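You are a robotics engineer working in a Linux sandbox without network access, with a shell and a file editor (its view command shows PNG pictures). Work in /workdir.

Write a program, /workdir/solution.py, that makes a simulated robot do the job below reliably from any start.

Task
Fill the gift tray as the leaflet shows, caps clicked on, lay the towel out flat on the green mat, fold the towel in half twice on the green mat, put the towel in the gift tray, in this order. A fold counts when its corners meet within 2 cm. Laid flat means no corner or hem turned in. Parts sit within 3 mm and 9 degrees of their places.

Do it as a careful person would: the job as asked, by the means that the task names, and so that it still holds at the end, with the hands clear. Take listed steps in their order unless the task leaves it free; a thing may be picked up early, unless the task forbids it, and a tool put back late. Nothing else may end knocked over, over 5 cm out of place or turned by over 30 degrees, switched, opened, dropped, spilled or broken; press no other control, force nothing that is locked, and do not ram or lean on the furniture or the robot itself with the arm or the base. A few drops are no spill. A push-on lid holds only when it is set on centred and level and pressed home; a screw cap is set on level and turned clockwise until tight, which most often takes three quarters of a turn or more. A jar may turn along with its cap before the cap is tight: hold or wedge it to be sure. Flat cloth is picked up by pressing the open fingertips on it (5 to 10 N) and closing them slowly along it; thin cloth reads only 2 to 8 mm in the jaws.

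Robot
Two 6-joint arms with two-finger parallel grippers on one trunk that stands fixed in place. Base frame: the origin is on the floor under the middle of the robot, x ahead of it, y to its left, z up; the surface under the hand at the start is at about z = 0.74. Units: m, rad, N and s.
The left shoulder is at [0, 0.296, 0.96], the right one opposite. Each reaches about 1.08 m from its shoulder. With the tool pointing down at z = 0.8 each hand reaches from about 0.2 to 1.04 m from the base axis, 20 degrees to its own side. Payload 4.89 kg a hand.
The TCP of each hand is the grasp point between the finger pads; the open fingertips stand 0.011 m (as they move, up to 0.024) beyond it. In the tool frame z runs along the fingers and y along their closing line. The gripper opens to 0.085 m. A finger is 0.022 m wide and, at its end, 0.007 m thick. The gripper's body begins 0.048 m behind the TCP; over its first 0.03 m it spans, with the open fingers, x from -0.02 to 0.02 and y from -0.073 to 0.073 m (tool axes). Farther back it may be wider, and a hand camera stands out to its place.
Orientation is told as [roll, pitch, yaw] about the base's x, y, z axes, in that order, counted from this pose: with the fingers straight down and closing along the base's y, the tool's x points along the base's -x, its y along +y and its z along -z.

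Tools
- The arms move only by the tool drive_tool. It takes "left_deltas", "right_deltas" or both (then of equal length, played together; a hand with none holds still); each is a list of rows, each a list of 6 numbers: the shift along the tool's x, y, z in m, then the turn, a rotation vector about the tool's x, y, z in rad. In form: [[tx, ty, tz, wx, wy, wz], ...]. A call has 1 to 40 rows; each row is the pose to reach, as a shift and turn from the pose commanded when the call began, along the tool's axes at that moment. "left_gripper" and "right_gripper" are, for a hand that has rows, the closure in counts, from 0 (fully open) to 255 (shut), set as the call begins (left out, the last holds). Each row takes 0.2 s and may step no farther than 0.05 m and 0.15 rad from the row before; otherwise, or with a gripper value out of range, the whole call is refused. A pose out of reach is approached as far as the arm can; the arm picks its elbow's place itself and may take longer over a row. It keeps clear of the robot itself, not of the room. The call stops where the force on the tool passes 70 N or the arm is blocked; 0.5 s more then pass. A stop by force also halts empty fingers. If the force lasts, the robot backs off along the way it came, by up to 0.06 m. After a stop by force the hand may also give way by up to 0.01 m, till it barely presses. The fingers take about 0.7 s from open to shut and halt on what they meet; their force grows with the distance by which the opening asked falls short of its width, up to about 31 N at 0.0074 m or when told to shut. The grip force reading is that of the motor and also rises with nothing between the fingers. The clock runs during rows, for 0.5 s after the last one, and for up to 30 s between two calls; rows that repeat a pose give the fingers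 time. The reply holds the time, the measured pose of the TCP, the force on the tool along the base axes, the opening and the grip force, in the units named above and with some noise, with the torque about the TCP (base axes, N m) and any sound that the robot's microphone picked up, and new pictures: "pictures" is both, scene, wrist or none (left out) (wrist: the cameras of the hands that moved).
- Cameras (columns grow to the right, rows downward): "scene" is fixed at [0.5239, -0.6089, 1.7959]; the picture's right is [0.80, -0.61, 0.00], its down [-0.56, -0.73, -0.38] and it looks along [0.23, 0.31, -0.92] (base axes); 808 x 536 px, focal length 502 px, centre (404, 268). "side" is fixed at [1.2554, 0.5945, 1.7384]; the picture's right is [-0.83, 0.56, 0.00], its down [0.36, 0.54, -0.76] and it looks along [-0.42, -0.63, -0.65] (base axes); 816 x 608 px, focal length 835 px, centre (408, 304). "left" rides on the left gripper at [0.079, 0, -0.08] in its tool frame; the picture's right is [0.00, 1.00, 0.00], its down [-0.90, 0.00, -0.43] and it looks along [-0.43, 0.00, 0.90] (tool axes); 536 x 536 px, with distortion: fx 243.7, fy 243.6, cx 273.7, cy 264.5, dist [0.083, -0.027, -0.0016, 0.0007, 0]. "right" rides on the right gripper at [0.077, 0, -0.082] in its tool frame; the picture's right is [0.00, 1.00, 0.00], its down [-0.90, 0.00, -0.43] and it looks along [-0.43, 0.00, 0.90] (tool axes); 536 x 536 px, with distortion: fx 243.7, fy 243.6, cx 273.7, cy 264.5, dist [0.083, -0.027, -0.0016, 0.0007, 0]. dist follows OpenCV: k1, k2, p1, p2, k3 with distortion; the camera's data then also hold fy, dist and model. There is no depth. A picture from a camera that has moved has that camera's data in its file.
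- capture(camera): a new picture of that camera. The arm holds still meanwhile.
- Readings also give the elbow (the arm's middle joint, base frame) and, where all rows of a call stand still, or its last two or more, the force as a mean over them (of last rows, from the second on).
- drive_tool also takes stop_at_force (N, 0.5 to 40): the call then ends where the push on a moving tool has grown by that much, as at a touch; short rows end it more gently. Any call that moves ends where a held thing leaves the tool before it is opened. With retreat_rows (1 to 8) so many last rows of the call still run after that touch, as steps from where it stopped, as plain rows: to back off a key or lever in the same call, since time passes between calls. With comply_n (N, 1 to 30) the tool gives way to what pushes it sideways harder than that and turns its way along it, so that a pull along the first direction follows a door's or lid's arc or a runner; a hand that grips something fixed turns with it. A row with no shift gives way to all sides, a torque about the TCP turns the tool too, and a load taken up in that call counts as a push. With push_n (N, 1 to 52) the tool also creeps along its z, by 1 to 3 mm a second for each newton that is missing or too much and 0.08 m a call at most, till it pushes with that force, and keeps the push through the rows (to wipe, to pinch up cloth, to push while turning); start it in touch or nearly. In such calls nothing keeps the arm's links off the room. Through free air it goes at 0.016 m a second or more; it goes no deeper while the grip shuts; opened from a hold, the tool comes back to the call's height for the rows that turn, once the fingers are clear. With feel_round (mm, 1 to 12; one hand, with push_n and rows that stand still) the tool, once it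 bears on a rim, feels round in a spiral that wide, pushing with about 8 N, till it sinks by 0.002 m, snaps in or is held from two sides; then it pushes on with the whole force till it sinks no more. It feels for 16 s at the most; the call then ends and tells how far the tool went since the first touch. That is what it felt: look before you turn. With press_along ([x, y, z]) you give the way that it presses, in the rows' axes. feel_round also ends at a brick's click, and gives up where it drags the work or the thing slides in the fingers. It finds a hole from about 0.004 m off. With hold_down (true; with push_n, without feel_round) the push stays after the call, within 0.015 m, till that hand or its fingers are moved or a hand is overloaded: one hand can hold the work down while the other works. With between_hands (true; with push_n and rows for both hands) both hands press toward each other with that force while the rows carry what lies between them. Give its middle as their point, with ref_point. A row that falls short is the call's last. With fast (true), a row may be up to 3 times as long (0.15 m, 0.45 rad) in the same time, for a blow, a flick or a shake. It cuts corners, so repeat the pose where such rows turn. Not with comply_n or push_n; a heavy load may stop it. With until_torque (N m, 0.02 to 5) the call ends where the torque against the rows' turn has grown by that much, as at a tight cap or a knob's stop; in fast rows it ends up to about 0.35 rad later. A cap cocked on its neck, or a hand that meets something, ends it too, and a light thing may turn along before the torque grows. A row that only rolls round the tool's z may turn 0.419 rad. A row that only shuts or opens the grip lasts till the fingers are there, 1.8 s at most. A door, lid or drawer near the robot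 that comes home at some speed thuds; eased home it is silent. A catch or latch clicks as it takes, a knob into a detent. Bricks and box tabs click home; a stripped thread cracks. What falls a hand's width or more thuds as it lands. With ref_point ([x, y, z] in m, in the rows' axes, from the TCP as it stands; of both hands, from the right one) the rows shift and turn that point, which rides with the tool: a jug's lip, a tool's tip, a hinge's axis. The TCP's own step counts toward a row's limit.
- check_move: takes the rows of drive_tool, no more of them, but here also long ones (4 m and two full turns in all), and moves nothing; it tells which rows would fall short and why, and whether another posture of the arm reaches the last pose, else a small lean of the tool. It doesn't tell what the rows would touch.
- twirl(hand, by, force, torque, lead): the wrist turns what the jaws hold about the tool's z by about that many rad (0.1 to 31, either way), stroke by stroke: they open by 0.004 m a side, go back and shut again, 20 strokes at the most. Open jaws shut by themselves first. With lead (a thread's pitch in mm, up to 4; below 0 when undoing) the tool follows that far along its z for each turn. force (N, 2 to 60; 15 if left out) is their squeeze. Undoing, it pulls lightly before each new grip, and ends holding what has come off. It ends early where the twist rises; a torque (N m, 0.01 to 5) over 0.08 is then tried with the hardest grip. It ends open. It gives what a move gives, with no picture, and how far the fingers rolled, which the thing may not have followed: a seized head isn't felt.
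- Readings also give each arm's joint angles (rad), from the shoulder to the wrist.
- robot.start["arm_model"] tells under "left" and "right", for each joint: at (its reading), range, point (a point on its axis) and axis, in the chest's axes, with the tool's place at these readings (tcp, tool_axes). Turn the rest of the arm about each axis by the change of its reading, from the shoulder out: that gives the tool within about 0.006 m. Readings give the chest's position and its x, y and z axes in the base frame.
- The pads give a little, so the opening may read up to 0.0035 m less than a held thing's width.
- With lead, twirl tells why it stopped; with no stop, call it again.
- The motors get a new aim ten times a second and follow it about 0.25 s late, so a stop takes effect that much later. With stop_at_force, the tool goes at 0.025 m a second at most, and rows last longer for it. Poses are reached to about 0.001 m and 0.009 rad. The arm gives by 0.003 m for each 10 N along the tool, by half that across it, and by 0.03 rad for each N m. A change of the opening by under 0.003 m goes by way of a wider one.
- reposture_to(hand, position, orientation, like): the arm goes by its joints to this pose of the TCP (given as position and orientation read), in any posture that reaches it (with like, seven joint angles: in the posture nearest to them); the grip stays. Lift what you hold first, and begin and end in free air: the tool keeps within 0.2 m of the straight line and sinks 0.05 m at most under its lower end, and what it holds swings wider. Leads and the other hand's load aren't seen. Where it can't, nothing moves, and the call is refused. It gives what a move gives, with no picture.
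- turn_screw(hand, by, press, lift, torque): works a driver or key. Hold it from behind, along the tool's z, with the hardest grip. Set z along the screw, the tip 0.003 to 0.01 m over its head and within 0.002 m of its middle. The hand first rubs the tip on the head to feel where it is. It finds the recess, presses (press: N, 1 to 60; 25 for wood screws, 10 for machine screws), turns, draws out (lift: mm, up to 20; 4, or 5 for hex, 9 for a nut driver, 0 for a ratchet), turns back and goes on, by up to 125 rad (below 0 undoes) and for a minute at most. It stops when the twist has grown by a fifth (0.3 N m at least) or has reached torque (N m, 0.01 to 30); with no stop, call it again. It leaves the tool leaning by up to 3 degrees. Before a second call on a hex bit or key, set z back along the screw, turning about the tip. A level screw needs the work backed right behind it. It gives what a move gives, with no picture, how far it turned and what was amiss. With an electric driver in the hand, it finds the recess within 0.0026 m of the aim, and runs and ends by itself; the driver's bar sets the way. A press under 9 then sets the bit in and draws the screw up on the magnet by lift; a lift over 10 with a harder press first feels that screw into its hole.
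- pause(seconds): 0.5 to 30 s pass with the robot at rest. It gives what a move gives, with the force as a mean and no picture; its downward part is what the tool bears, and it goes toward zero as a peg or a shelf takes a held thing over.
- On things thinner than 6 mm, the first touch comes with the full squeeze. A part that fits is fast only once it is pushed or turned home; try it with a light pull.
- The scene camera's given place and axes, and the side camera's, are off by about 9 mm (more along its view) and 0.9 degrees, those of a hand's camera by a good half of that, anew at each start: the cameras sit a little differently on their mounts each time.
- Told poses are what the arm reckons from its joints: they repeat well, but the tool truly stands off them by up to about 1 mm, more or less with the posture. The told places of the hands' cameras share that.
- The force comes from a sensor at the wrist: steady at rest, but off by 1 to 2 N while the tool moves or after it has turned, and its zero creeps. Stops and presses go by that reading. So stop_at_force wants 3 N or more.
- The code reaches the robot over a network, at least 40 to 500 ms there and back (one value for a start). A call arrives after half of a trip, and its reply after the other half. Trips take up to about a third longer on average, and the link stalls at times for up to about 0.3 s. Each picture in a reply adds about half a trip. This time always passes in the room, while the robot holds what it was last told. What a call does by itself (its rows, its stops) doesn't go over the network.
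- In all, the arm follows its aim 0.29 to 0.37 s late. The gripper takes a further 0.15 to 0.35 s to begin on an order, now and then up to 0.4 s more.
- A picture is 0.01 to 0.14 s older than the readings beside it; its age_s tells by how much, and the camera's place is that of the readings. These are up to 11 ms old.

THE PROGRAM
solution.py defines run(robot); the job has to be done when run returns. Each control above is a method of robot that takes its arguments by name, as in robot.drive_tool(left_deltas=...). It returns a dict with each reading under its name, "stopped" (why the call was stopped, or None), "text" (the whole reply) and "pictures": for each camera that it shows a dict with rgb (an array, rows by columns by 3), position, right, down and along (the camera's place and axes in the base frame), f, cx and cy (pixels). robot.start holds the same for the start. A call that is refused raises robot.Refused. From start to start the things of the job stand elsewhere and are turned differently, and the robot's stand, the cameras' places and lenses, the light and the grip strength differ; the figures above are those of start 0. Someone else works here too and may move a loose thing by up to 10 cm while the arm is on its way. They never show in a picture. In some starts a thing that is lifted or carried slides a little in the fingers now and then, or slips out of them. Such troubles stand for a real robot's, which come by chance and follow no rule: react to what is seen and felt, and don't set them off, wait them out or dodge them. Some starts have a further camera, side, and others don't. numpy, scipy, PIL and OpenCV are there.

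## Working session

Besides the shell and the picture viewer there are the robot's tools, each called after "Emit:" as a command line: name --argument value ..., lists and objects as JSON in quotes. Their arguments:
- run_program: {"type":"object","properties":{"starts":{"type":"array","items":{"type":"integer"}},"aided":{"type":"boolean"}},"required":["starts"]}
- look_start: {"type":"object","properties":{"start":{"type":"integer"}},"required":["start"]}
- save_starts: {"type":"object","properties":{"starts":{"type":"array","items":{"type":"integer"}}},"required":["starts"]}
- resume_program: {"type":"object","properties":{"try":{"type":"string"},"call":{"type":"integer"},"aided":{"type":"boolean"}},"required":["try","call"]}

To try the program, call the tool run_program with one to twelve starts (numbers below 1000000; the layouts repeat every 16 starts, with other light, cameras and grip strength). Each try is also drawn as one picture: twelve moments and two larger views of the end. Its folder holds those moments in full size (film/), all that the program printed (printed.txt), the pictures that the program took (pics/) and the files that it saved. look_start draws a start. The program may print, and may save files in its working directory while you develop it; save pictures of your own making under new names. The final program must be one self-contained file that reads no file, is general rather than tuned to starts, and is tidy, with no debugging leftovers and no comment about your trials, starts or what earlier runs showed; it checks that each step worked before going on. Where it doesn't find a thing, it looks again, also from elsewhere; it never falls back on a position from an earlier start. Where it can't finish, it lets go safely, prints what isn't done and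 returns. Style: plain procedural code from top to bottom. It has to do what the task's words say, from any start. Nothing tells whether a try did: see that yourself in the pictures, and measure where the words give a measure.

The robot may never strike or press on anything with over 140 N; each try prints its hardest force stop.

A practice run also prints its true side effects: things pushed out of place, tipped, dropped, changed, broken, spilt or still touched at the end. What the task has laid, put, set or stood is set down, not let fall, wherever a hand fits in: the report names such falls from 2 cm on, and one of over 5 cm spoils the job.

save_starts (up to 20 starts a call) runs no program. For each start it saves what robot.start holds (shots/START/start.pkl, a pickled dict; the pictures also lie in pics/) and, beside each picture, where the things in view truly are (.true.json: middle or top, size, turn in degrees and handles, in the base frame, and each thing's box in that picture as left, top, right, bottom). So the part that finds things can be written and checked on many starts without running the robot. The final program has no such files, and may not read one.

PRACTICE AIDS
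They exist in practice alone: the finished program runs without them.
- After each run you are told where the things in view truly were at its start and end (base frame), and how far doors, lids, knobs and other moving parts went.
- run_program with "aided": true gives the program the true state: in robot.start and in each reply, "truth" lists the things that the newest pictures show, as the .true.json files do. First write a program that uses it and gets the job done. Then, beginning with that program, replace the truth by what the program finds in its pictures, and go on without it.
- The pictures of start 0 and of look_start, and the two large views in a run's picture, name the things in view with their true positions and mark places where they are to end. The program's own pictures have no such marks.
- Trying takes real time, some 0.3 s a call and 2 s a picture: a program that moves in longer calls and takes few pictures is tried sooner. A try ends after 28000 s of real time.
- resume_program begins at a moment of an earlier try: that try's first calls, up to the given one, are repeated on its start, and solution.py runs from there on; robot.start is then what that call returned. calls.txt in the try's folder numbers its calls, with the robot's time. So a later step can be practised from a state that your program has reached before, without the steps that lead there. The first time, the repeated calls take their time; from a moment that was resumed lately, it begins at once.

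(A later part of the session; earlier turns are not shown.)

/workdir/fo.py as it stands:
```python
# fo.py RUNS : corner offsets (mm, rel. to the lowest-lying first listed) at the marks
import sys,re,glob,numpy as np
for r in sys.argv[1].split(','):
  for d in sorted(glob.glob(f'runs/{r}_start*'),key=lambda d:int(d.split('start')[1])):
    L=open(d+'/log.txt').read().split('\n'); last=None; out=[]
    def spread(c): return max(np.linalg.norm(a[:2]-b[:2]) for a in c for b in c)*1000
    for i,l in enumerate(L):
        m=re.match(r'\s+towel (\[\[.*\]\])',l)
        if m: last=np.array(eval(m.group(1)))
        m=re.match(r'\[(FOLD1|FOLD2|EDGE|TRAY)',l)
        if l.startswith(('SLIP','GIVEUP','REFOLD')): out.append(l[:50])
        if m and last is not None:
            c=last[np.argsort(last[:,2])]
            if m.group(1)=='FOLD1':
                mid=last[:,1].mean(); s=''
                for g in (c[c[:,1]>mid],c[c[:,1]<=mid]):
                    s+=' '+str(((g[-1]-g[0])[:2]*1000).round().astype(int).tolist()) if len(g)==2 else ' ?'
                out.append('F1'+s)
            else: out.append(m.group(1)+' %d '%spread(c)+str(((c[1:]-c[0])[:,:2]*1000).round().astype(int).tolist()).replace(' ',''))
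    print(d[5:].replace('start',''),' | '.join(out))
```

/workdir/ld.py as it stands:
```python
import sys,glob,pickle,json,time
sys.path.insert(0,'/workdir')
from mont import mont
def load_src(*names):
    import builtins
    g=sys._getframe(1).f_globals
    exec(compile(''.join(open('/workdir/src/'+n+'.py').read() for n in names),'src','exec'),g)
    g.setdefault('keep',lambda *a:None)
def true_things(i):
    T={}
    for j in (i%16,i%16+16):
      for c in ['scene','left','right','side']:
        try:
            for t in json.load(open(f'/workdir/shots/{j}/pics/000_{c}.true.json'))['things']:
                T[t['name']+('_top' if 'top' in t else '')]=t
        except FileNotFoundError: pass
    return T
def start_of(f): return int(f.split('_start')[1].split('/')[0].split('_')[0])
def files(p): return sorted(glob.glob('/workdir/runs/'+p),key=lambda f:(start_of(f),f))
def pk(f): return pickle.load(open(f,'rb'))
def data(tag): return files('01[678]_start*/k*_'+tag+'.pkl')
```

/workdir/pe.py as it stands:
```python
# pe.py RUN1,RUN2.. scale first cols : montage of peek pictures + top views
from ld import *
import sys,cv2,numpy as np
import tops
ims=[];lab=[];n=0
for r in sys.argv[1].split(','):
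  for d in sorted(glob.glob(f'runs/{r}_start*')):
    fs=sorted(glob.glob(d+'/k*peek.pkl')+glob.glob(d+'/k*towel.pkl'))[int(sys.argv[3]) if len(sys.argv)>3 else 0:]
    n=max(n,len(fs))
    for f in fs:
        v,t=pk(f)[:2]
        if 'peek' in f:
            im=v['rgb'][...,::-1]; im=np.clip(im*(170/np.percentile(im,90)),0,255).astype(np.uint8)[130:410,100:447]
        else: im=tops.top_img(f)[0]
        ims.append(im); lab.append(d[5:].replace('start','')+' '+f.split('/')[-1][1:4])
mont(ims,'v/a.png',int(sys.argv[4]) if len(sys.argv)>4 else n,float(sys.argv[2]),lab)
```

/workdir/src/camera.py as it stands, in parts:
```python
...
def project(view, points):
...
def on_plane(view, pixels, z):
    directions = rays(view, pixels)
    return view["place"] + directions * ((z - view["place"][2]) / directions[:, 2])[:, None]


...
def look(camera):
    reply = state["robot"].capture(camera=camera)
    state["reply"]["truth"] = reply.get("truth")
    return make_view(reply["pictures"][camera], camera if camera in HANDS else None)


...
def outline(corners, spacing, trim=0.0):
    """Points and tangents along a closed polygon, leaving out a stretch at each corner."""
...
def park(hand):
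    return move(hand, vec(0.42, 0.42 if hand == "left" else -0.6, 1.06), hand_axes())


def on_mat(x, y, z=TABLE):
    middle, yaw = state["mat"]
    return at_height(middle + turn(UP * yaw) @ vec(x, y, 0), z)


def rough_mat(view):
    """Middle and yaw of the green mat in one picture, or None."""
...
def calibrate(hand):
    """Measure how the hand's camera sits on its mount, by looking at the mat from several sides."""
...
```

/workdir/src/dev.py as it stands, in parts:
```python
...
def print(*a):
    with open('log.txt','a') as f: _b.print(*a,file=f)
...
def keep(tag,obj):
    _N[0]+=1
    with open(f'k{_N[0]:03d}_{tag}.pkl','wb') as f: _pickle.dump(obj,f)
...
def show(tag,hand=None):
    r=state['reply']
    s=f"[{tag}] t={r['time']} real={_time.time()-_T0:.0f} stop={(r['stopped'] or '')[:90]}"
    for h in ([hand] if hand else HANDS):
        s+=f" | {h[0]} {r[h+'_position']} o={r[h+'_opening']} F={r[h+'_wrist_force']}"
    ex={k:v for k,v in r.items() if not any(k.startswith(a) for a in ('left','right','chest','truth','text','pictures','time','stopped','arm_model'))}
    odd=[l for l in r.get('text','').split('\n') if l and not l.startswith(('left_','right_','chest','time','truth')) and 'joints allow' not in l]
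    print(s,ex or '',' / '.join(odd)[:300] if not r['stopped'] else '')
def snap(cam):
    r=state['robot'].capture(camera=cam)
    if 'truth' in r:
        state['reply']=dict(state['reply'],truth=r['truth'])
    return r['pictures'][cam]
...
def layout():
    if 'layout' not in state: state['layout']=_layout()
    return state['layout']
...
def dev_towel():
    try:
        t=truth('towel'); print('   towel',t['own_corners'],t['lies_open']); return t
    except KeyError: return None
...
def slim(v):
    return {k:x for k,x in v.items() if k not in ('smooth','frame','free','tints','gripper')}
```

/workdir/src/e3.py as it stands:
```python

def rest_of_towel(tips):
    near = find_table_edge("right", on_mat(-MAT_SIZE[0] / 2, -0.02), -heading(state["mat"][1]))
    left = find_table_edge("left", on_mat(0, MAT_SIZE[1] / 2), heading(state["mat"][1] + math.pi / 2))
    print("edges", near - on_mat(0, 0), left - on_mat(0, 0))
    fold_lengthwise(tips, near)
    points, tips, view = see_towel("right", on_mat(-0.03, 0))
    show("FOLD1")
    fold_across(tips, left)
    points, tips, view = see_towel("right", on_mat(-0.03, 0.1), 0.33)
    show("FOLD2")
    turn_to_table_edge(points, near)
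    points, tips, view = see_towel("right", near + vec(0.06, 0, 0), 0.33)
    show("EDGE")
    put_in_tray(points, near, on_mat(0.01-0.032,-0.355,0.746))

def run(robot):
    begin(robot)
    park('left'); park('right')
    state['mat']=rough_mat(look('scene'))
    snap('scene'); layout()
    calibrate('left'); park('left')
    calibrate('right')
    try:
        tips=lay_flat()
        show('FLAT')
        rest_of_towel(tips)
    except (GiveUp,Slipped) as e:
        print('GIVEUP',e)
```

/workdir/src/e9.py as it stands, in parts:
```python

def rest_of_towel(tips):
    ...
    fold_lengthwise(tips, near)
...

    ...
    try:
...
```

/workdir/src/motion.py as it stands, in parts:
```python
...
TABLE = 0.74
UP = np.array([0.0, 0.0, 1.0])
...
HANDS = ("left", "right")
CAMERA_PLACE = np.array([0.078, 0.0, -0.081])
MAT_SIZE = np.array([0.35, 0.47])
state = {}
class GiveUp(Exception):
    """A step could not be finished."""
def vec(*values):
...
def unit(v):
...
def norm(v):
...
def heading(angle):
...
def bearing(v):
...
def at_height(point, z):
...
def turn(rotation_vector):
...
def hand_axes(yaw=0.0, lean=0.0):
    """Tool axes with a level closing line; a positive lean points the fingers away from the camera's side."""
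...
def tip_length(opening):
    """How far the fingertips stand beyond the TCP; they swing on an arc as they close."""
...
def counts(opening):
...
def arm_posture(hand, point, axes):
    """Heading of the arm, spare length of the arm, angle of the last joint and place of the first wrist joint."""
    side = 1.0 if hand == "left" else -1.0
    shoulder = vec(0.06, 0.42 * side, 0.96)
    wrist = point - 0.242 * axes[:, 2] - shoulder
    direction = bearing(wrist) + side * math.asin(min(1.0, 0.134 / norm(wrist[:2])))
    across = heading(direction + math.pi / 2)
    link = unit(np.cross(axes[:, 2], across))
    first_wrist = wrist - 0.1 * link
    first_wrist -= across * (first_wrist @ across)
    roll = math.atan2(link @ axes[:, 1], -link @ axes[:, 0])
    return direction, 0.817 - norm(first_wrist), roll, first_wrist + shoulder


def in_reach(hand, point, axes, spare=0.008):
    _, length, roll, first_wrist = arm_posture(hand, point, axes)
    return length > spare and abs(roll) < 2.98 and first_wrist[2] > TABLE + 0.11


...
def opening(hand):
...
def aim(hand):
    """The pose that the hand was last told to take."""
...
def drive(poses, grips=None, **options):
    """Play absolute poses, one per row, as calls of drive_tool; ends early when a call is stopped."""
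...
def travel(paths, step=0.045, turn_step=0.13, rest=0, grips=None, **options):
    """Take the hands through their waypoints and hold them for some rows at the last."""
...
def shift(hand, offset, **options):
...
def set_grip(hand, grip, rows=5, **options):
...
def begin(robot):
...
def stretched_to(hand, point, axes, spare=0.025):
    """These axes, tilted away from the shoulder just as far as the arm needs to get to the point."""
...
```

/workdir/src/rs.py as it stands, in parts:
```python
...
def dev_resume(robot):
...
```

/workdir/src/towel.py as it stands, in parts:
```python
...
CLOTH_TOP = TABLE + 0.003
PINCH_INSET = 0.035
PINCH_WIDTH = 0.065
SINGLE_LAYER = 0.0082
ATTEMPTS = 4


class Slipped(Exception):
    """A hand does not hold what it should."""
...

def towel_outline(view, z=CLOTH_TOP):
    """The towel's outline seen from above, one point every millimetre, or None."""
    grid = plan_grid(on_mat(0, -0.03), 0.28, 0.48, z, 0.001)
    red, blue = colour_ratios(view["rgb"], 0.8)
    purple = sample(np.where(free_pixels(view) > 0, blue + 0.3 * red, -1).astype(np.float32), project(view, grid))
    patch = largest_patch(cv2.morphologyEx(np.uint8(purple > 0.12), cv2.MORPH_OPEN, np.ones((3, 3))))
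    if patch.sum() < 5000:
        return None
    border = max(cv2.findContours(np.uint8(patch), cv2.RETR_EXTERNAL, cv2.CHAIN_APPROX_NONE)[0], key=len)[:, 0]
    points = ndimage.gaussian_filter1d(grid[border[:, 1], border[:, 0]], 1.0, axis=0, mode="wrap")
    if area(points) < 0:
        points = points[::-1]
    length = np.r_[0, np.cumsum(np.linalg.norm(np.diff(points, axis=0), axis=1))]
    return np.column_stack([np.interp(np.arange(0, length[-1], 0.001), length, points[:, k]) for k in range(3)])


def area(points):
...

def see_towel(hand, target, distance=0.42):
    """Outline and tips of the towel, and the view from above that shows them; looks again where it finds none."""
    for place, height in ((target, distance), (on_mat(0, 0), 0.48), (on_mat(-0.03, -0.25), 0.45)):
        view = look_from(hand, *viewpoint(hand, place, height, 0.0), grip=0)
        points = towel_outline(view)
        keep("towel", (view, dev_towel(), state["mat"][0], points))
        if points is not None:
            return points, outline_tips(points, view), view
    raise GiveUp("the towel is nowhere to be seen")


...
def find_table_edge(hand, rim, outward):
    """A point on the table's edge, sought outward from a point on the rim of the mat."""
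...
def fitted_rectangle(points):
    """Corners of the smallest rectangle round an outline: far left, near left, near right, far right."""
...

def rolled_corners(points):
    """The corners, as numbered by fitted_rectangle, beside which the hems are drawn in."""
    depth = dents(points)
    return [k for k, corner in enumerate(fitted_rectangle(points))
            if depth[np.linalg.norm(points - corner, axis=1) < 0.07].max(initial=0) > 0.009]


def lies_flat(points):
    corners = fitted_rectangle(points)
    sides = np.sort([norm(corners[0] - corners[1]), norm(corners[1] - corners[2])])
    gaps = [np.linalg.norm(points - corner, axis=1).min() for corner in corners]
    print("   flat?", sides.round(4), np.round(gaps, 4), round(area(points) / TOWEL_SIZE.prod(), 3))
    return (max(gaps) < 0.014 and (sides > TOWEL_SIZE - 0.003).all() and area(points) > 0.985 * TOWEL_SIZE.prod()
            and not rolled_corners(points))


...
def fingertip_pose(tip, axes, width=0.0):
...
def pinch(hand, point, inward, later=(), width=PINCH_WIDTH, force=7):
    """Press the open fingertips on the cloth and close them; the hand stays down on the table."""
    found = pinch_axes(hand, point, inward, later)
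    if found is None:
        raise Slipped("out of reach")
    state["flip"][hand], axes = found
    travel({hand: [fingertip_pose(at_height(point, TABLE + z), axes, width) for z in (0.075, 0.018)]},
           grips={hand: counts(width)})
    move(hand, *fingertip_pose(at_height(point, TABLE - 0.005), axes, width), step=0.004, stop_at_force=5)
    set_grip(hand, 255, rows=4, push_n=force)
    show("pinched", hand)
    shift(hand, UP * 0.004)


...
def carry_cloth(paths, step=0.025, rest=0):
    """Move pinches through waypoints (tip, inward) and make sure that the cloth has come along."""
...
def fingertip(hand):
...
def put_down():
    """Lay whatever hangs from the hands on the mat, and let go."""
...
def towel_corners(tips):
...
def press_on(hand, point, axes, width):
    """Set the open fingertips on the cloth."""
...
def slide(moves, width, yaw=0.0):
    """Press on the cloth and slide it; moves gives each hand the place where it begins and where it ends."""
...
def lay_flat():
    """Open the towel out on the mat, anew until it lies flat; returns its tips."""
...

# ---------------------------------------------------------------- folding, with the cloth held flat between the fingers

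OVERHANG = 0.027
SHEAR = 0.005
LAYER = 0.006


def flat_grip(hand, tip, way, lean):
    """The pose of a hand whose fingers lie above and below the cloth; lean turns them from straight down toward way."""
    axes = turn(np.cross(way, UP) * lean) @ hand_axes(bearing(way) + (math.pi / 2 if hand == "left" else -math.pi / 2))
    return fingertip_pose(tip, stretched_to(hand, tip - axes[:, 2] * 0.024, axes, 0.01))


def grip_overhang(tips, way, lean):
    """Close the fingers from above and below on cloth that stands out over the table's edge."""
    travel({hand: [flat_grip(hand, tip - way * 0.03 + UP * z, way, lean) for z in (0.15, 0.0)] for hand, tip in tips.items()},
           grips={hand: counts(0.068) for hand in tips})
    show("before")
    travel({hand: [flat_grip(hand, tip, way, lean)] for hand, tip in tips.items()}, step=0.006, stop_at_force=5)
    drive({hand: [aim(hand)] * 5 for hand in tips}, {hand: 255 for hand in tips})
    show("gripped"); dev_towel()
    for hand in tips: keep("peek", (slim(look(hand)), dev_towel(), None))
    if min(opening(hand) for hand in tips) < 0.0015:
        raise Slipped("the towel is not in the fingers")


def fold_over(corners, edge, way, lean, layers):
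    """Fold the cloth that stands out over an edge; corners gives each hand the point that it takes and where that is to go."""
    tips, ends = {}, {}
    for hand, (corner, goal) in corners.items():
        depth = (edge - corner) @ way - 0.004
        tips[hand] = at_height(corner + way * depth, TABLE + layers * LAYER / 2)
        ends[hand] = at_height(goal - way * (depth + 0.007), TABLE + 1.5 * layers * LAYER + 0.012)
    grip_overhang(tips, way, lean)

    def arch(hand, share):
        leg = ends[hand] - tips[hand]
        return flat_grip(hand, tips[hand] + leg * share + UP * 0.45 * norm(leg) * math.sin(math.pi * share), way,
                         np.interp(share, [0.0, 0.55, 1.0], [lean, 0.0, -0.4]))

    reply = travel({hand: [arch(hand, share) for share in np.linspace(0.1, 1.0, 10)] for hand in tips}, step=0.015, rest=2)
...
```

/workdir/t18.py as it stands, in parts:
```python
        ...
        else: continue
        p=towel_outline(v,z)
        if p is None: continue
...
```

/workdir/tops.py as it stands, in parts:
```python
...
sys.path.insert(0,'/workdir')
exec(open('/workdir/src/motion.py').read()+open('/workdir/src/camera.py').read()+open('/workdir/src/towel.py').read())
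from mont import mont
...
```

```bash
cd /workdir && cp src/towel.py src/towel_v4.py && python - <<'E'
s=open('src/motion.py').read()
s=s.replace('''def in_reach(hand, point, axes, spare=0.008):
    _, length, roll, first_wrist = arm_posture(hand, point, axes)
    return length > spare and abs(roll) < 2.98 and first_wrist[2] > TABLE + 0.11
''','''def wrist_bend(hand, point, axes):
    """Angle of the first wrist joint, which comes to its end when the hand is near and points ahead."""
    direction, _, _, first_wrist = arm_posture(hand, point, axes)
    arm = first_wrist - SHOULDERS[hand]
    link = np.cross(axes[:, 2], heading(direction + math.pi / 2))
    forearm = math.acos(min(1.0, (arm @ arm + FOREARM ** 2 - UPPER_ARM ** 2) / (2 * norm(arm) * FOREARM)))
    return math.atan2(arm @ heading(direction), arm[2]) + forearm + math.atan2(link[2], link @ heading(direction))


def in_reach(hand, point, axes, spare=0.008):
    _, length, roll, first_wrist = arm_posture(hand, point, axes)
    return length > spare and abs(roll) < 2.98 and first_wrist[2] > TABLE + 0.11
''')
s=s.replace('''    shoulder = vec(0.06, 0.42 * side, 0.96)
    wrist = point - 0.242 * axes[:, 2] - shoulder''','''    wrist = point - 0.242 * axes[:, 2] - SHOULDERS[hand]''')
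s=s.replace("return direction, 0.817 - norm(first_wrist), roll, first_wrist + shoulder","return direction, UPPER_ARM + FOREARM - norm(first_wrist), roll, first_wrist + SHOULDERS[hand]")
s=s.replace('''CAMERA_PLACE =''','''SHOULDERS = {"left": np.array([0.06, 0.42, 0.96]), "right": np.array([0.06, -0.42, 0.96])}
UPPER_ARM, FOREARM = 0.425, 0.392
CAMERA_PLACE =''')
open('src/motion.py','w').write(s)

s=open('src/towel.py').read()
s=s.replace('''PINCH_INSET = 0.035''','''STRIP_SIZE = np.array([0.139, 0.425])
FOLDED_SIZE = np.array([0.147, 0.207])
LAYER = 0.006
PINCH_INSET = 0.035''')
s=s.replace('def towel_outline(view, z=CLOTH_TOP):','def towel_outline(view, z):')
s=s.replace('def see_towel(hand, target, distance=0.42):','def see_towel(hand, target, distance=0.42, layers=1):')
s=s.replace('points = towel_outline(view)\n','points = towel_outline(view, target[2] + layers * LAYER / 2)\n')
s=s.replace('''def rolled_corners(points):''','''def side_lengths(points):
    corners = fitted_rectangle(points)
    return np.sort([norm(corners[0] - corners[1]), norm(corners[1] - corners[2])])


def is_neat(points, size):
    """Whether the outline is a rectangle of this size; layers that miss each other make it larger or ragged."""
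    sides = side_lengths(points)
    print("   neat?", sides.round(4), round(area(points) / sides.prod(), 3))
    return np.abs(sides - size).max() < 0.011 and area(points) > 0.915 * sides.prod()


def rolled_corners(points):''')
s=s.replace('''    corners = fitted_rectangle(points)
    sides = np.sort([norm(corners[0] - corners[1]), norm(corners[1] - corners[2])])
    gaps = [np.linalg.norm(points - corner, axis=1).min() for corner in corners]''','''    sides = side_lengths(points)
    gaps = [np.linalg.norm(points - corner, axis=1).min() for corner in fitted_rectangle(points)]''')
s=s.replace('''    travel({hand: [fingertip_pose(at_height(point, TABLE + z), axes, width) for z in (0.075, 0.018)]},
           grips={hand: counts(width)})''','''    travel({hand: [fingertip_pose(point + UP * z, axes, width) for z in (0.072, 0.015)]}, grips={hand: counts(width)})''')
a=s.index('# ---------------------------------------------------------------- folding')
s=s[:a]+'''# ---------------------------------------------------------------- folding, with the cloth held flat between the fingers

OVERHANG = 0.027
SHEAR = 0.005
EDGE_GAP = 0.004


def flat_grip(hand, tip, way, lean):
    """The pose of a hand whose fingers lie above and below the cloth; lean turns them from straight down toward way."""
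    axes = turn(np.cross(way, UP) * lean) @ hand_axes(bearing(way) + (math.pi / 2 if hand == "left" else -math.pi / 2))
    return fingertip_pose(tip, stretched_to(hand, tip - axes[:, 2] * 0.024, axes, 0.01))


def flattest_lean(hand, tip, way):
    """How near to level the wrist lets the fingers come behind this place at the table's edge."""
    return next(lean for lean in np.arange(1.3, 0.0, -0.025)
                if wrist_bend(hand, *flat_grip(hand, tip - way * 0.033 - UP * 0.008, way, lean)) < 4.74)


def grip_overhang(places, way, layers):
    """Slip a finger under cloth that stands out over the table's edge, scoop it up and close; returns tips and leans."""
    width = 0.05 + layers * LAYER
    leans = {hand: flattest_lean(hand, place, way) for hand, place in places.items()}

    def tip(hand, x, z):
        ahead, up = math.sin(leans[hand]), math.cos(leans[hand])
        closing = (way * up + UP * ahead) * width / 2 + (way * ahead - UP * up) * (tip_length(0.0) - tip_length(width))
        return at_height(places[hand], TABLE + z) + way * x + closing

    def through(path):
        return {hand: [flat_grip(hand, tip(hand, x, z), way, leans[hand]) for x, z in path] for hand in places}

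    low = -0.034 + 0.002 * layers
    travel(through([(-0.045, 0.13), (-0.045, low)]), grips={hand: counts(width) for hand in places})
    show("before %s" % leans)
    travel(through([(-EDGE_GAP, low), (-EDGE_GAP, -0.008)]), step=0.005, stop_at_force=5)
    show("scooped"); dev_towel()
    drive({hand: [aim(hand)] * 5 for hand in places}, {hand: 255 for hand in places})
    show("gripped"); dev_towel()
    for hand in places: keep("peek", (slim(look(hand)), dev_towel(), None))
    if min(opening(hand) for hand in places) < 0.0018 * layers:
        raise Slipped("the towel is not in the fingers")
    return {hand: fingertip(hand) for hand in places}, leans


def fold_over(corners, edge, way, layers):
    """Fold the cloth that stands out over an edge; corners gives each hand the point that it takes and where that is to go."""
    depths = {hand: (edge - corner) @ way for hand, (corner, _) in corners.items()}
    tips, leans = grip_overhang({hand: corners[hand][0] + way * depths[hand] for hand in corners}, way, layers)
    ends = {hand: at_height(corners[hand][1] - way * depths[hand], TABLE + 1.5 * layers * LAYER + 0.012) for hand in corners}

    def arch(hand, share):
        leg = ends[hand] - tips[hand]
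        return flat_grip(hand, tips[hand] + leg * share + UP * 0.43 * norm(leg) * math.sin(math.pi * share), way,
                         np.interp(share, [0.0, 0.55, 1.0], [leans[hand], 0.0, -0.4]))

    reply = travel({hand: [arch(hand, share) for share in np.linspace(0.1, 1.0, 10)] for hand in tips}, step=0.015, rest=2)
    show("folded")
    for hand in tips: keep("peek", (slim(look(hand)), dev_towel(), None))
    if reply["stopped"] or min(opening(hand) for hand in tips) < 0.0015:
        raise Slipped("the towel left the fingers")
    drive({hand: [aim(hand)] * 4 for hand in tips}, {hand: counts(0.03) for hand in tips})
    travel({hand: [flat_grip(hand, ends[hand] + way * x + UP * z, way, -0.4) for x, z in ((0.03, 0.006), (0.05, 0.02), (0.05, 0.08))]
            for hand in tips}, step=0.012)
    park("left")


def fold_lengthwise(tips, edge):
    """Draw the near hem over the table's near edge and lay it on the far hem; returns the tips of the strip."""
    way, along = heading(state["mat"][1]), heading(state["mat"][1] + math.pi / 2)
    moves = {}
    for hand, corner, side in zip(HANDS, towel_corners(tips)[1:3], (1, -1)):
        start = corner + way * (OVERHANG + 0.022) - along * side * 0.035
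        moves[hand] = start, start + way * ((edge - corner) @ way - OVERHANG) + along * side * 0.002
    slide(moves, 0.035)
    park("left")
    _, tips, view = see_towel("right", on_mat(-0.11, 0))
    far_left, near_left, near_right, far_right = towel_corners(tips)
    near_left, near_right = on_plane(view, project(view, [near_left, near_right]), TABLE - 0.007)
    fold_over({"left": (near_left - along * 0.025, far_left - along * (0.025 + SHEAR / 2)),
               "right": (near_right + along * 0.025, far_right + along * (0.025 - SHEAR / 2))}, edge, way, 1)
    points, tips, _ = see_towel("right", on_mat(-0.03, 0), layers=2)
    show("FOLD1")
    if not is_neat(points, STRIP_SIZE):
        raise Slipped("the corners of the first fold do not meet")
    return tips


def fold_across(tips, edge):
    """Draw the left end of the strip over the table's left edge and lay it on the right end; returns the outline."""
    way = heading(state["mat"][1] - math.pi / 2)
    end = np.mean(towel_corners(tips)[:2], axis=0)
    start = end + way * (OVERHANG + 0.03)
    park("right")
    slide({"left": (start, start + way * ((edge - end) @ way - OVERHANG - SHEAR))}, 0.08, -math.pi / 2)
    far_left, near_left, near_right, far_right = towel_corners(see_towel("left", on_mat(-0.03, 0.2), layers=2)[1])
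    fold_over({"left": (far_left + unit(near_left - far_left) * 0.05,
                        far_right + unit(near_right - far_right) * 0.05)}, edge, way, 2)
    points = see_towel("right", on_mat(-0.03, 0.1), 0.33, layers=4)[0]
    show("FOLD2")
    if not is_neat(points, FOLDED_SIZE):
        raise Slipped("the corners of the second fold do not meet")
    return points


def turn_to_table_edge(points, edge):
    """Press on the folded towel and turn it so that its open end stands out over the table's near edge."""
    corners = fitted_rectangle(points)
    length, way = norm(corners[3] - corners[0]), heading(state["mat"][1])
    press_on("right", corners.mean(axis=0), hand_axes(bearing(corners[3] - corners[0]) + math.pi / 2), 0.085)
    end = at_height(edge + way * (length / 2 - OVERHANG - SHEAR), aim("right")[0][2])
    turned = hand_axes(state["mat"][1] - math.pi / 2)
    travel({"right": [(end + way * 0.06, turned), (end, turned)]}, step=0.008, turn_step=0.08, push_n=6, rest=2)
    show("turned", "right")
    shift("right", UP * 0.06, step=0.02)
    return see_towel("right", edge + way * 0.06, 0.33, layers=4)[0]


def put_in_tray(points, edge, goal):
    """Take the folded towel by its open end and lay it in the tray; level fingers keep its layers from shifting."""
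    corners = fitted_rectangle(turn_to_table_edge(points, edge))
    show("EDGE")
    way, along = heading(state["mat"][1]), heading(state["mat"][1] + math.pi / 2)
    end = (corners[1] + corners[2]) / 2 - along * 0.018
    depth = (edge - end) @ way
    tip = grip_overhang({"right": end + way * depth}, way, 4)[0]["right"]
    hanging = norm(corners[0] - corners[1]) - depth + EDGE_GAP

    def through(origin, path):
        return {"right": [flat_grip("right", origin + way * x + UP * z, way, 1.2) for x, z in path]}

    travel(through(tip, [(0.01, 0.03), (0.05, 0.12), (0.12, 0.23)]), step=0.02)
    show("lifted", "right"); dev_towel()
    if opening("right") < 0.007:
        raise Slipped("a layer fell out of the fingers")
    middle = goal - along * 0.018
    reply = travel(through(middle, [(0.065, hanging + 0.06)]), step=0.02, rest=5)
    if reply["stopped"] or opening("right") < 0.007:
        raise Slipped("the towel left the fingers")
    travel(through(middle, [(0.07, hanging - 0.01), (0.04, hanging - 0.05), (-0.03, 0.085), (-0.07, 0.058)]), step=0.012, rest=2)
    show("laid", "right"); dev_towel()
    set_grip("right", counts(0.03), rows=4)
    travel(through(middle, [(-0.11, 0.062), (-0.11, 0.12)]), step=0.012)
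    points = see_towel("right", goal, 0.36, layers=4)[0]
    show("TRAY")
    if not is_neat(points, FOLDED_SIZE + vec(0, 0.002)) or np.abs(fitted_rectangle(points).mean(axis=0) - goal)[:2].max() > 0.025:
        raise Slipped("the towel does not lie folded in the tray")


def fetch_to_mat():
    """Bring the towel back from where the left hand cannot take it."""
    park("left")
    points = see_towel("right", on_mat(-0.03, -0.15), 0.48)[0]
    if (points.mean(axis=0) - on_mat(0, 0))[1] < -0.17:
        pinch("right", at_height(points.mean(axis=0), TABLE + 0.04), state["mat"][1] + math.pi / 2)
        carry_cloth({"right": [(at_height(fingertip("right"), TABLE + 0.45), state["mat"][1] + math.pi / 2)]})
        put_down()


def do_towel(goal):
    """Lay flat, fold twice and put in the tray, anew from the beginning when a step fails."""
    near = find_table_edge("right", on_mat(-MAT_SIZE[0] / 2, -0.02), -heading(state["mat"][1]))
    left = find_table_edge("left", on_mat(0, MAT_SIZE[1] / 2), heading(state["mat"][1] + math.pi / 2))
    print("edges", near - on_mat(0, 0), left - on_mat(0, 0))
    for attempt in range(ROUNDS):
        try:
            if attempt:
                put_down()
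                fetch_to_mat()
            tips = lay_flat()
            show("FLAT")
            return put_in_tray(fold_across(fold_lengthwise(tips, near), left), near, goal)
        except Slipped as trouble:
            print("REFOLD", trouble)
    raise GiveUp("the towel does not lie neatly folded in the tray")
'''
s=s.replace("ATTEMPTS = 4","ATTEMPTS = 4\nROUNDS = 1")
open('src/towel.py','w').write(s)
open('src/e9.py','w').write('''
def run(robot):
    dev_resume(robot)
    try:
        do_towel(on_mat(0.01-0.032,-0.355,0.746))
    except GiveUp as e:
        print("GIVEUP", e)
''')
open('src/e3.py','w').write('''
def run(robot):
    begin(robot)
    park('left'); park('right')
    state['mat']=rough_mat(look('scene'))
    snap('scene'); layout()
    calibrate('left'); park('left')
    calibrate('right')
    try:
        do_towel(on_mat(0.01-0.032,-0.355,0.746))
    except GiveUp as e:
        print('GIVEUP',e)
''')
E
sed -i 's/p=towel_outline(v,z)/p=towel_outline(v,z)/' t18.py
./build.sh motion.py camera.py shapes.py towel.py dev.py rs.py e9.py
```

```text
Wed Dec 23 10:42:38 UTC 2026
```

Emit:
resume_program --try "039_start2" --call 64 --aided true

```text
start 2: the program ran to its end; ended at 250 s after 30 calls; force stops 0; side effects: face towel is still touched; picture: runs/047_start2/film.png
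truly, at the start (base frame, m): cork insert middle [0.85, -0.686, 0.767], turned -180.0 degrees; mist bottle middle [0.678, -0.644, 0.791], turned -76.0 degrees; balm tin middle [0.79, -0.623, 0.767], turned 26.0 degrees; gift case middle [0.97, -0.621, 0.755], turned 176.0 degrees; gift card middle [0.637, -0.685, 0.777], turned -180.0 degrees; mist cap middle [0.613, -0.74, 0.751], turned 151.0 degrees; balm lid middle [0.728, -0.783, 0.746], turned 163.0 degrees; towel middle [0.742, -0.054, 0.761], its own corners [[0.653, -0.069, 0.771], [0.639, 0.015, 0.743], [0.703, 0.036, 0.782], [0.768, -0.171, 0.752]], 26% lying open; green mat top [0.775, -0.09, 0.74], turned 90.0 degrees; gift tray top [0.753, -0.445, 0.746], turned -90.0 degrees; gift board middle [0.785, -0.65, 0.75], turned -180.0 degrees
truly, at the end (base frame, m): cork insert middle [0.85, -0.686, 0.767], turned -180.0 degrees; mist bottle middle [0.678, -0.644, 0.791], turned -76.0 degrees; balm tin middle [0.79, -0.623, 0.767], turned 26.0 degrees; gift case middle [0.97, -0.621, 0.755], turned 176.0 degrees; gift card middle [0.637, -0.685, 0.777], turned -180.0 degrees; mist cap middle [0.613, -0.74, 0.751], turned 151.0 degrees; balm lid middle [0.728, -0.783, 0.746], turned 163.0 degrees; towel middle [0.682, -0.09, 0.745], its own corners [[0.562, 0.111, 0.781], [0.812, 0.122, 0.745], [0.818, -0.296, 0.743], [0.551, -0.294, 0.771]], 98% lying open; green mat top [0.775, -0.09, 0.74], turned 90.0 degrees; gift tray top [0.753, -0.445, 0.746], turned -90.0 degrees; gift tray middle [0.785, -0.445, 0.752], turned -90.0 degrees; gift board middle [0.785, -0.65, 0.75], turned -180.0 degrees
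```

```bash
cd /workdir; python fo.py 047; cut -c1-230 runs/047_start2/log.txt; python pe.py 047 0.75 2 6
```

```text
047_2 REFOLD the towel left the fingers | GIVEUP the towel does not lie neatly folded in the
resume 178.0 178.0 2
edges [-0.20548393 -0.02016439  0.        ] [-3.09999967e-04  3.87499876e-01  0.00000000e+00]
   towel [[0.636, 0.108, 0.759], [0.904, 0.118, 0.744], [0.903, -0.3, 0.743], [0.627, -0.298, 0.743]] 0.98
[spread] t=203.3 real=73 stop= | l [0.6732, 0.0792, 0.761] o=0.064 F=[-0.7, 0.3, 9.5]  
   towel [[0.64, 0.112, 0.747], [0.905, 0.118, 0.744], [0.903, -0.3, 0.743], [0.627, -0.298, 0.743]] 1.0
   flat? [0.2793 0.4224] [0.0113 0.0122 0.0014 0.0081] 1.004
[FLAT] t=214.5 real=99 stop= | l [0.4188, 0.42, 1.056] o=0.0648 F=[0.5, -0.1, -0.2] | r [0.7968, -0.0906, 1.078] o=0.0852 F=[-0.9, 0.2, -0.8]  
[slid] t=228.5 real=141 stop= | l [0.5922, 0.0798, 0.7666] o=0.0352 F=[1.6, -0.3, 5.0] | r [0.5917, -0.2614, 0.7668] o=0.0356 F=[1.6, -0.7, 5.0]  
   towel [[0.543, 0.112, 0.729], [0.811, 0.122, 0.745], [0.819, -0.296, 0.743], [0.544, -0.3, 0.732]] 0.99
[before {'left': np.float64(1.3), 'right': np.float64(1.050000000000001)}] t=241.9 real=164 stop= | l [0.5135, 0.0876, 0.7376] o=0.0556 F=[1.1, 0.6, 0.8] | r [0.5215, -0.2769, 0.7402] o=0.0564 F=[-1.1, -2.0, -1.8]  
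[scooped] t=245.4 real=171 stop= | l [0.5541, 0.0872, 0.7614] o=0.056 F=[-0.2, -0.5, -0.9] | r [0.5631, -0.2767, 0.7638] o=0.0564 F=[-0.3, 0.5, -0.5]  
   towel [[0.543, 0.111, 0.743], [0.811, 0.122, 0.745], [0.82, -0.296, 0.743], [0.544, -0.3, 0.742]] 0.99
[gripped] t=248.1 real=180 stop= | l [0.5544, 0.087, 0.7618] o=0.0028 F=[-0.3, -0.9, -0.1] | r [0.5526, -0.2767, 0.7544] o=0.0052 F=[-29.3, -0.1, -18.1]  
   towel [[0.548, 0.111, 0.763], [0.811, 0.122, 0.745], [0.818, -0.296, 0.743], [0.545, -0.3, 0.759]] 0.99
   towel [[0.548, 0.111, 0.763], [0.811, 0.122, 0.745], [0.818, -0.296, 0.743], [0.545, -0.3, 0.759]] 0.99
   towel [[0.548, 0.111, 0.764], [0.811, 0.122, 0.745], [0.818, -0.296, 0.743], [0.545, -0.3, 0.759]] 0.99
[folded] t=249.5 real=192 stop=stopped in row 4 (right hand): the held thing left the tool; the commanded pose is now the | l [0.5692, 0.0867, 0.7793] o=0.0028 F=[0.2, -0.5, 1.1] | r [0.5617, -0.2767, 0.7659] o=0.0028 F=[1.5, 0.5,
   towel [[0.562, 0.111, 0.782], [0.812, 0.122, 0.745], [0.818, -0.296, 0.743], [0.552, -0.294, 0.772]] 0.98
   towel [[0.562, 0.111, 0.782], [0.812, 0.122, 0.745], [0.818, -0.296, 0.743], [0.55, -0.293, 0.772]] 0.98
REFOLD the towel left the fingers
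GIVEUP the towel does not lie neatly folded in the tray
```

View /workdir/v/a.png

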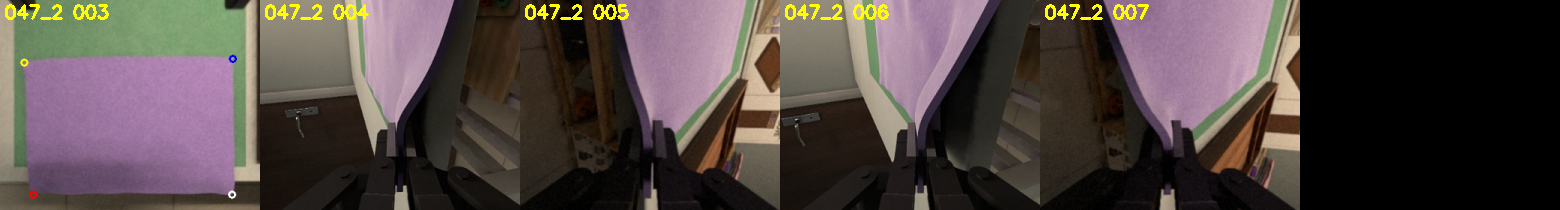

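```bash
cd /workdir && sed -i 's/(-EDGE_GAP, low), (-EDGE_GAP, -0.008)\]/(-EDGE_GAP, low), (-EDGE_GAP, 0.003)]/' src/towel.py && sed -i 's/step=0.005, stop_at_force=5)\n    show("scooped")/XX/' src/towel.py && ./build.sh motion.py camera.py shapes.py towel.py dev.py rs.py e9.py
```

```text
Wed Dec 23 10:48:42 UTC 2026
```

Emit:
resume_program --try "039_start2" --call 64 --aided true

```text
start 2: the program ran to its end; ended at 372 s after 67 calls; force stops 0; side effects: none; picture: runs/048_start2/film.png
truly, at the start (base frame, m): cork insert middle [0.85, -0.686, 0.767], turned -180.0 degrees; mist bottle middle [0.678, -0.644, 0.791], turned -76.0 degrees; balm tin middle [0.79, -0.623, 0.767], turned 26.0 degrees; gift case middle [0.97, -0.621, 0.755], turned 176.0 degrees; gift card middle [0.637, -0.685, 0.777], turned -180.0 degrees; mist cap middle [0.613, -0.74, 0.751], turned 151.0 degrees; balm lid middle [0.728, -0.783, 0.746], turned 163.0 degrees; towel middle [0.742, -0.054, 0.761], its own corners [[0.653, -0.069, 0.771], [0.639, 0.015, 0.743], [0.703, 0.036, 0.782], [0.768, -0.171, 0.752]], 26% lying open; green mat top [0.775, -0.09, 0.74], turned 90.0 degrees; gift tray top [0.753, -0.445, 0.746], turned -90.0 degrees; gift board middle [0.785, -0.65, 0.75], turned -180.0 degrees
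truly, at the end (base frame, m): cork insert middle [0.85, -0.686, 0.767], turned -180.0 degrees; mist bottle middle [0.678, -0.644, 0.791], turned -76.0 degrees; balm tin middle [0.79, -0.623, 0.767], turned 26.0 degrees; gift case middle [0.97, -0.621, 0.755], turned 176.0 degrees; gift card middle [0.637, -0.685, 0.777], turned -180.0 degrees; mist cap middle [0.613, -0.74, 0.751], turned 151.0 degrees; balm lid middle [0.728, -0.783, 0.746], turned 163.0 degrees; towel middle [0.745, -0.445, 0.76], its own corners [[0.646, -0.508, 0.762], [0.654, -0.51, 0.768], [0.64, -0.506, 0.749], [0.639, -0.505, 0.757]], 26% lying open; green mat top [0.775, -0.09, 0.74], turned 90.0 degrees; gift tray top [0.753, -0.445, 0.746], turned -90.0 degrees; gift tray middle [0.785, -0.445, 0.752], turned -90.0 degrees; gift board middle [0.785, -0.65, 0.75], turned -180.0 degrees; gift leaflet middle [1.087, -0.347, 0.873], turned -88.0 degrees
```

```bash
cd /workdir; python fo.py 048; tail -n +10 runs/048_start2/log.txt | uniq | cut -c1-200 ; python pe.py 048 0.75 2 7
```

```text
048_2 F1 [2, -5] [4, 4] | FOLD2 6 [[3,3],[3,2],[4,5]] | EDGE 3 [[1,-2],[-1,-3],[1,-3]] | TRAY 15 [[-1,1],[6,-2],[14,-4]]
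[before {'left': np.float64(1.3), 'right': np.float64(1.050000000000001)}] t=240.0 real=156 stop= | l [0.5136, 0.0872, 0.7381] o=0.056 F=[0.4, 1.0, 0.6] | r [0.5221, -0.2763, 0.7407] o=0.0564 F=[-1.5,
[scooped] t=244.2 real=167 stop= | l [0.555, 0.0864, 0.7729] o=0.056 F=[0.2, 0.4, 0.0] | r [0.5628, -0.2759, 0.7743] o=0.0564 F=[-0.4, 0.1, -1.1]  
   towel [[0.545, 0.111, 0.754], [0.814, 0.121, 0.745], [0.82, -0.297, 0.743], [0.544, -0.3, 0.752]] 0.99
[gripped] t=246.7 real=176 stop= | l [0.555, 0.0864, 0.7729] o=0.0032 F=[0.0, -0.2, -0.1] | r [0.5627, -0.2759, 0.7743] o=0.0032 F=[0.0, 0.2, -0.5]  
   towel [[0.552, 0.109, 0.774], [0.814, 0.121, 0.745], [0.82, -0.297, 0.743], [0.558, -0.296, 0.777]] 0.98
[folded] t=253.2 real=217 stop= | l [0.798, 0.0928, 0.7791] o=0.0032 F=[-0.2, -0.3, 0.0] | r [0.8022, -0.2717, 0.7784] o=0.0028 F=[-0.8, 0.6, 1.5]  
   towel [[0.8, 0.116, 0.783], [0.816, 0.12, 0.746], [0.82, -0.297, 0.743], [0.805, -0.292, 0.785]] 0.51
   towel [[0.818, 0.116, 0.755], [0.816, 0.121, 0.743], [0.82, -0.297, 0.743], [0.824, -0.293, 0.752]] 0.51
[FOLD1] t=265.8 real=253 stop= | l [0.422, 0.4202, 1.0587] o=0.03 F=[-0.3, -0.6, -1.1] | r [0.7831, -0.0872, 1.0729] o=0.0852 F=[1.1, 0.8, 1.5]  
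   neat? [0.1396 0.4231] 0.964
[slid] t=281.0 real=299 stop= | l [0.7495, 0.2718, 0.7596] o=0.0808 F=[-0.2, -1.5, 4.5] | r [0.4221, -0.5993, 1.0597] o=0.0852 F=[0.7, 0.6, 1.7]  
   towel [[0.819, 0.326, 0.741], [0.816, 0.326, 0.728], [0.819, -0.088, 0.743], [0.822, -0.084, 0.752]] 0.52
[before {'left': np.float64(1.3)}] t=291.6 real=322 stop= | l [0.7681, 0.3542, 0.7426] o=0.062 F=[0.9, -0.1, -0.3] | r [0.422, -0.5993, 1.0597] o=0.0852 F=[0.8, 0.7, 1.8]  
[scooped] t=295.6 real=332 stop= | l [0.7674, 0.313, 0.7755] o=0.062 F=[-0.5, 0.1, 0.0] | r [0.4221, -0.5992, 1.0597] o=0.0852 F=[1.2, 0.7, 1.5]  
   towel [[0.819, 0.325, 0.753], [0.816, 0.33, 0.743], [0.819, -0.088, 0.743], [0.822, -0.084, 0.752]] 0.52
[gripped] t=298.1 real=341 stop= | l [0.7674, 0.313, 0.7754] o=0.0052 F=[-0.1, 0.3, 0.4] | r [0.4221, -0.5992, 1.0597] o=0.0852 F=[1.0, 0.8, 1.9]  
   towel [[0.817, 0.315, 0.777], [0.81, 0.323, 0.761], [0.819, -0.088, 0.743], [0.822, -0.084, 0.752]] 0.51
[folded] t=307.8 real=398 stop= | l [0.7701, -0.0697, 0.7886] o=0.0052 F=[0.0, 0.8, 1.7] | r [0.4221, -0.5992, 1.0597] o=0.0852 F=[0.7, 0.6, 2.4]  
   towel [[0.818, -0.08, 0.785], [0.818, -0.071, 0.797], [0.817, -0.097, 0.743], [0.82, -0.094, 0.752]] 0.26
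   towel [[0.82, -0.095, 0.757], [0.821, -0.092, 0.763], [0.817, -0.097, 0.743], [0.82, -0.094, 0.751]] 0.26
[FOLD2] t=321.1 real=431 stop= | l [0.421, 0.4197, 1.0594] o=0.03 F=[0.3, 0.3, 0.1] | r [0.7906, 0.0128, 0.9798] o=0.0852 F=[1.4, 0.3, 1.4]  
   neat? [0.1452 0.2045] 0.97
[turned] t=332.1 real=480 stop= | r [0.6421, -0.109, 0.763] o=0.0868 F=[1.0, 1.7, 7.0]  
   towel [[0.547, -0.179, 0.755], [0.549, -0.179, 0.76], [0.548, -0.176, 0.736], [0.549, -0.178, 0.749]] 0.26
[EDGE] t=337.2 real=495 stop= | l [0.421, 0.4195, 1.0594] o=0.03 F=[0.7, 0.1, 0.4] | r [0.6761, -0.1101, 0.9837] o=0.0852 F=[-0.1, -0.2, -0.6]  
[before {'right': np.float64(1.3)}] t=342.1 real=503 stop= | l [0.4211, 0.4195, 1.0594] o=0.03 F=[0.9, 0.4, 0.8] | r [0.5206, -0.1306, 0.7502] o=0.0744 F=[-1.0, -0.4, -2.2]  
[scooped] t=345.8 real=514 stop= | l [0.421, 0.4195, 1.0594] o=0.03 F=[-0.1, 0.4, 0.3] | r [0.5615, -0.13, 0.7789] o=0.0744 F=[-0.1, 0.0, -0.8]  
   towel [[0.548, -0.179, 0.758], [0.551, -0.179, 0.764], [0.546, -0.176, 0.745], [0.549, -0.178, 0.751]] 0.26
[gripped] t=348.5 real=530 stop= | l [0.421, 0.4195, 1.0594] o=0.03 F=[0.1, 0.4, 0.8] | r [0.5614, -0.13, 0.779] o=0.01 F=[-0.6, -0.7, -0.5]  
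   towel [[0.557, -0.176, 0.775], [0.563, -0.176, 0.789], [0.553, -0.168, 0.761], [0.557, -0.174, 0.769]] 0.25
[lifted] t=352.1 real=555 stop= | r [0.6836, -0.1308, 1.0111] o=0.01 F=[-0.5, -0.2, -1.1]  
   towel [[0.68, -0.177, 1.009], [0.687, -0.177, 1.02], [0.674, -0.17, 0.995], [0.679, -0.175, 1.003]] 0.09
[laid] t=363.2 real=622 stop= | r [0.6619, -0.4623, 0.8133] o=0.01 F=[0.1, 0.9, -0.3]  
   towel [[0.658, -0.509, 0.81], [0.666, -0.51, 0.822], [0.652, -0.5, 0.797], [0.657, -0.506, 0.804]] 0.24
   towel [[0.646, -0.508, 0.762], [0.654, -0.51, 0.768], [0.64, -0.506, 0.749], [0.639, -0.505, 0.757]] 0.26
[TRAY] t=372.0 real=654 stop= | l [0.4211, 0.4195, 1.0594] o=0.03 F=[-0.2, -0.2, 0.8] | r [0.7967, -0.4436, 1.0238] o=0.0852 F=[-0.2, 1.1, 1.6]  
   neat? [0.1482 0.215 ] 0.943
```

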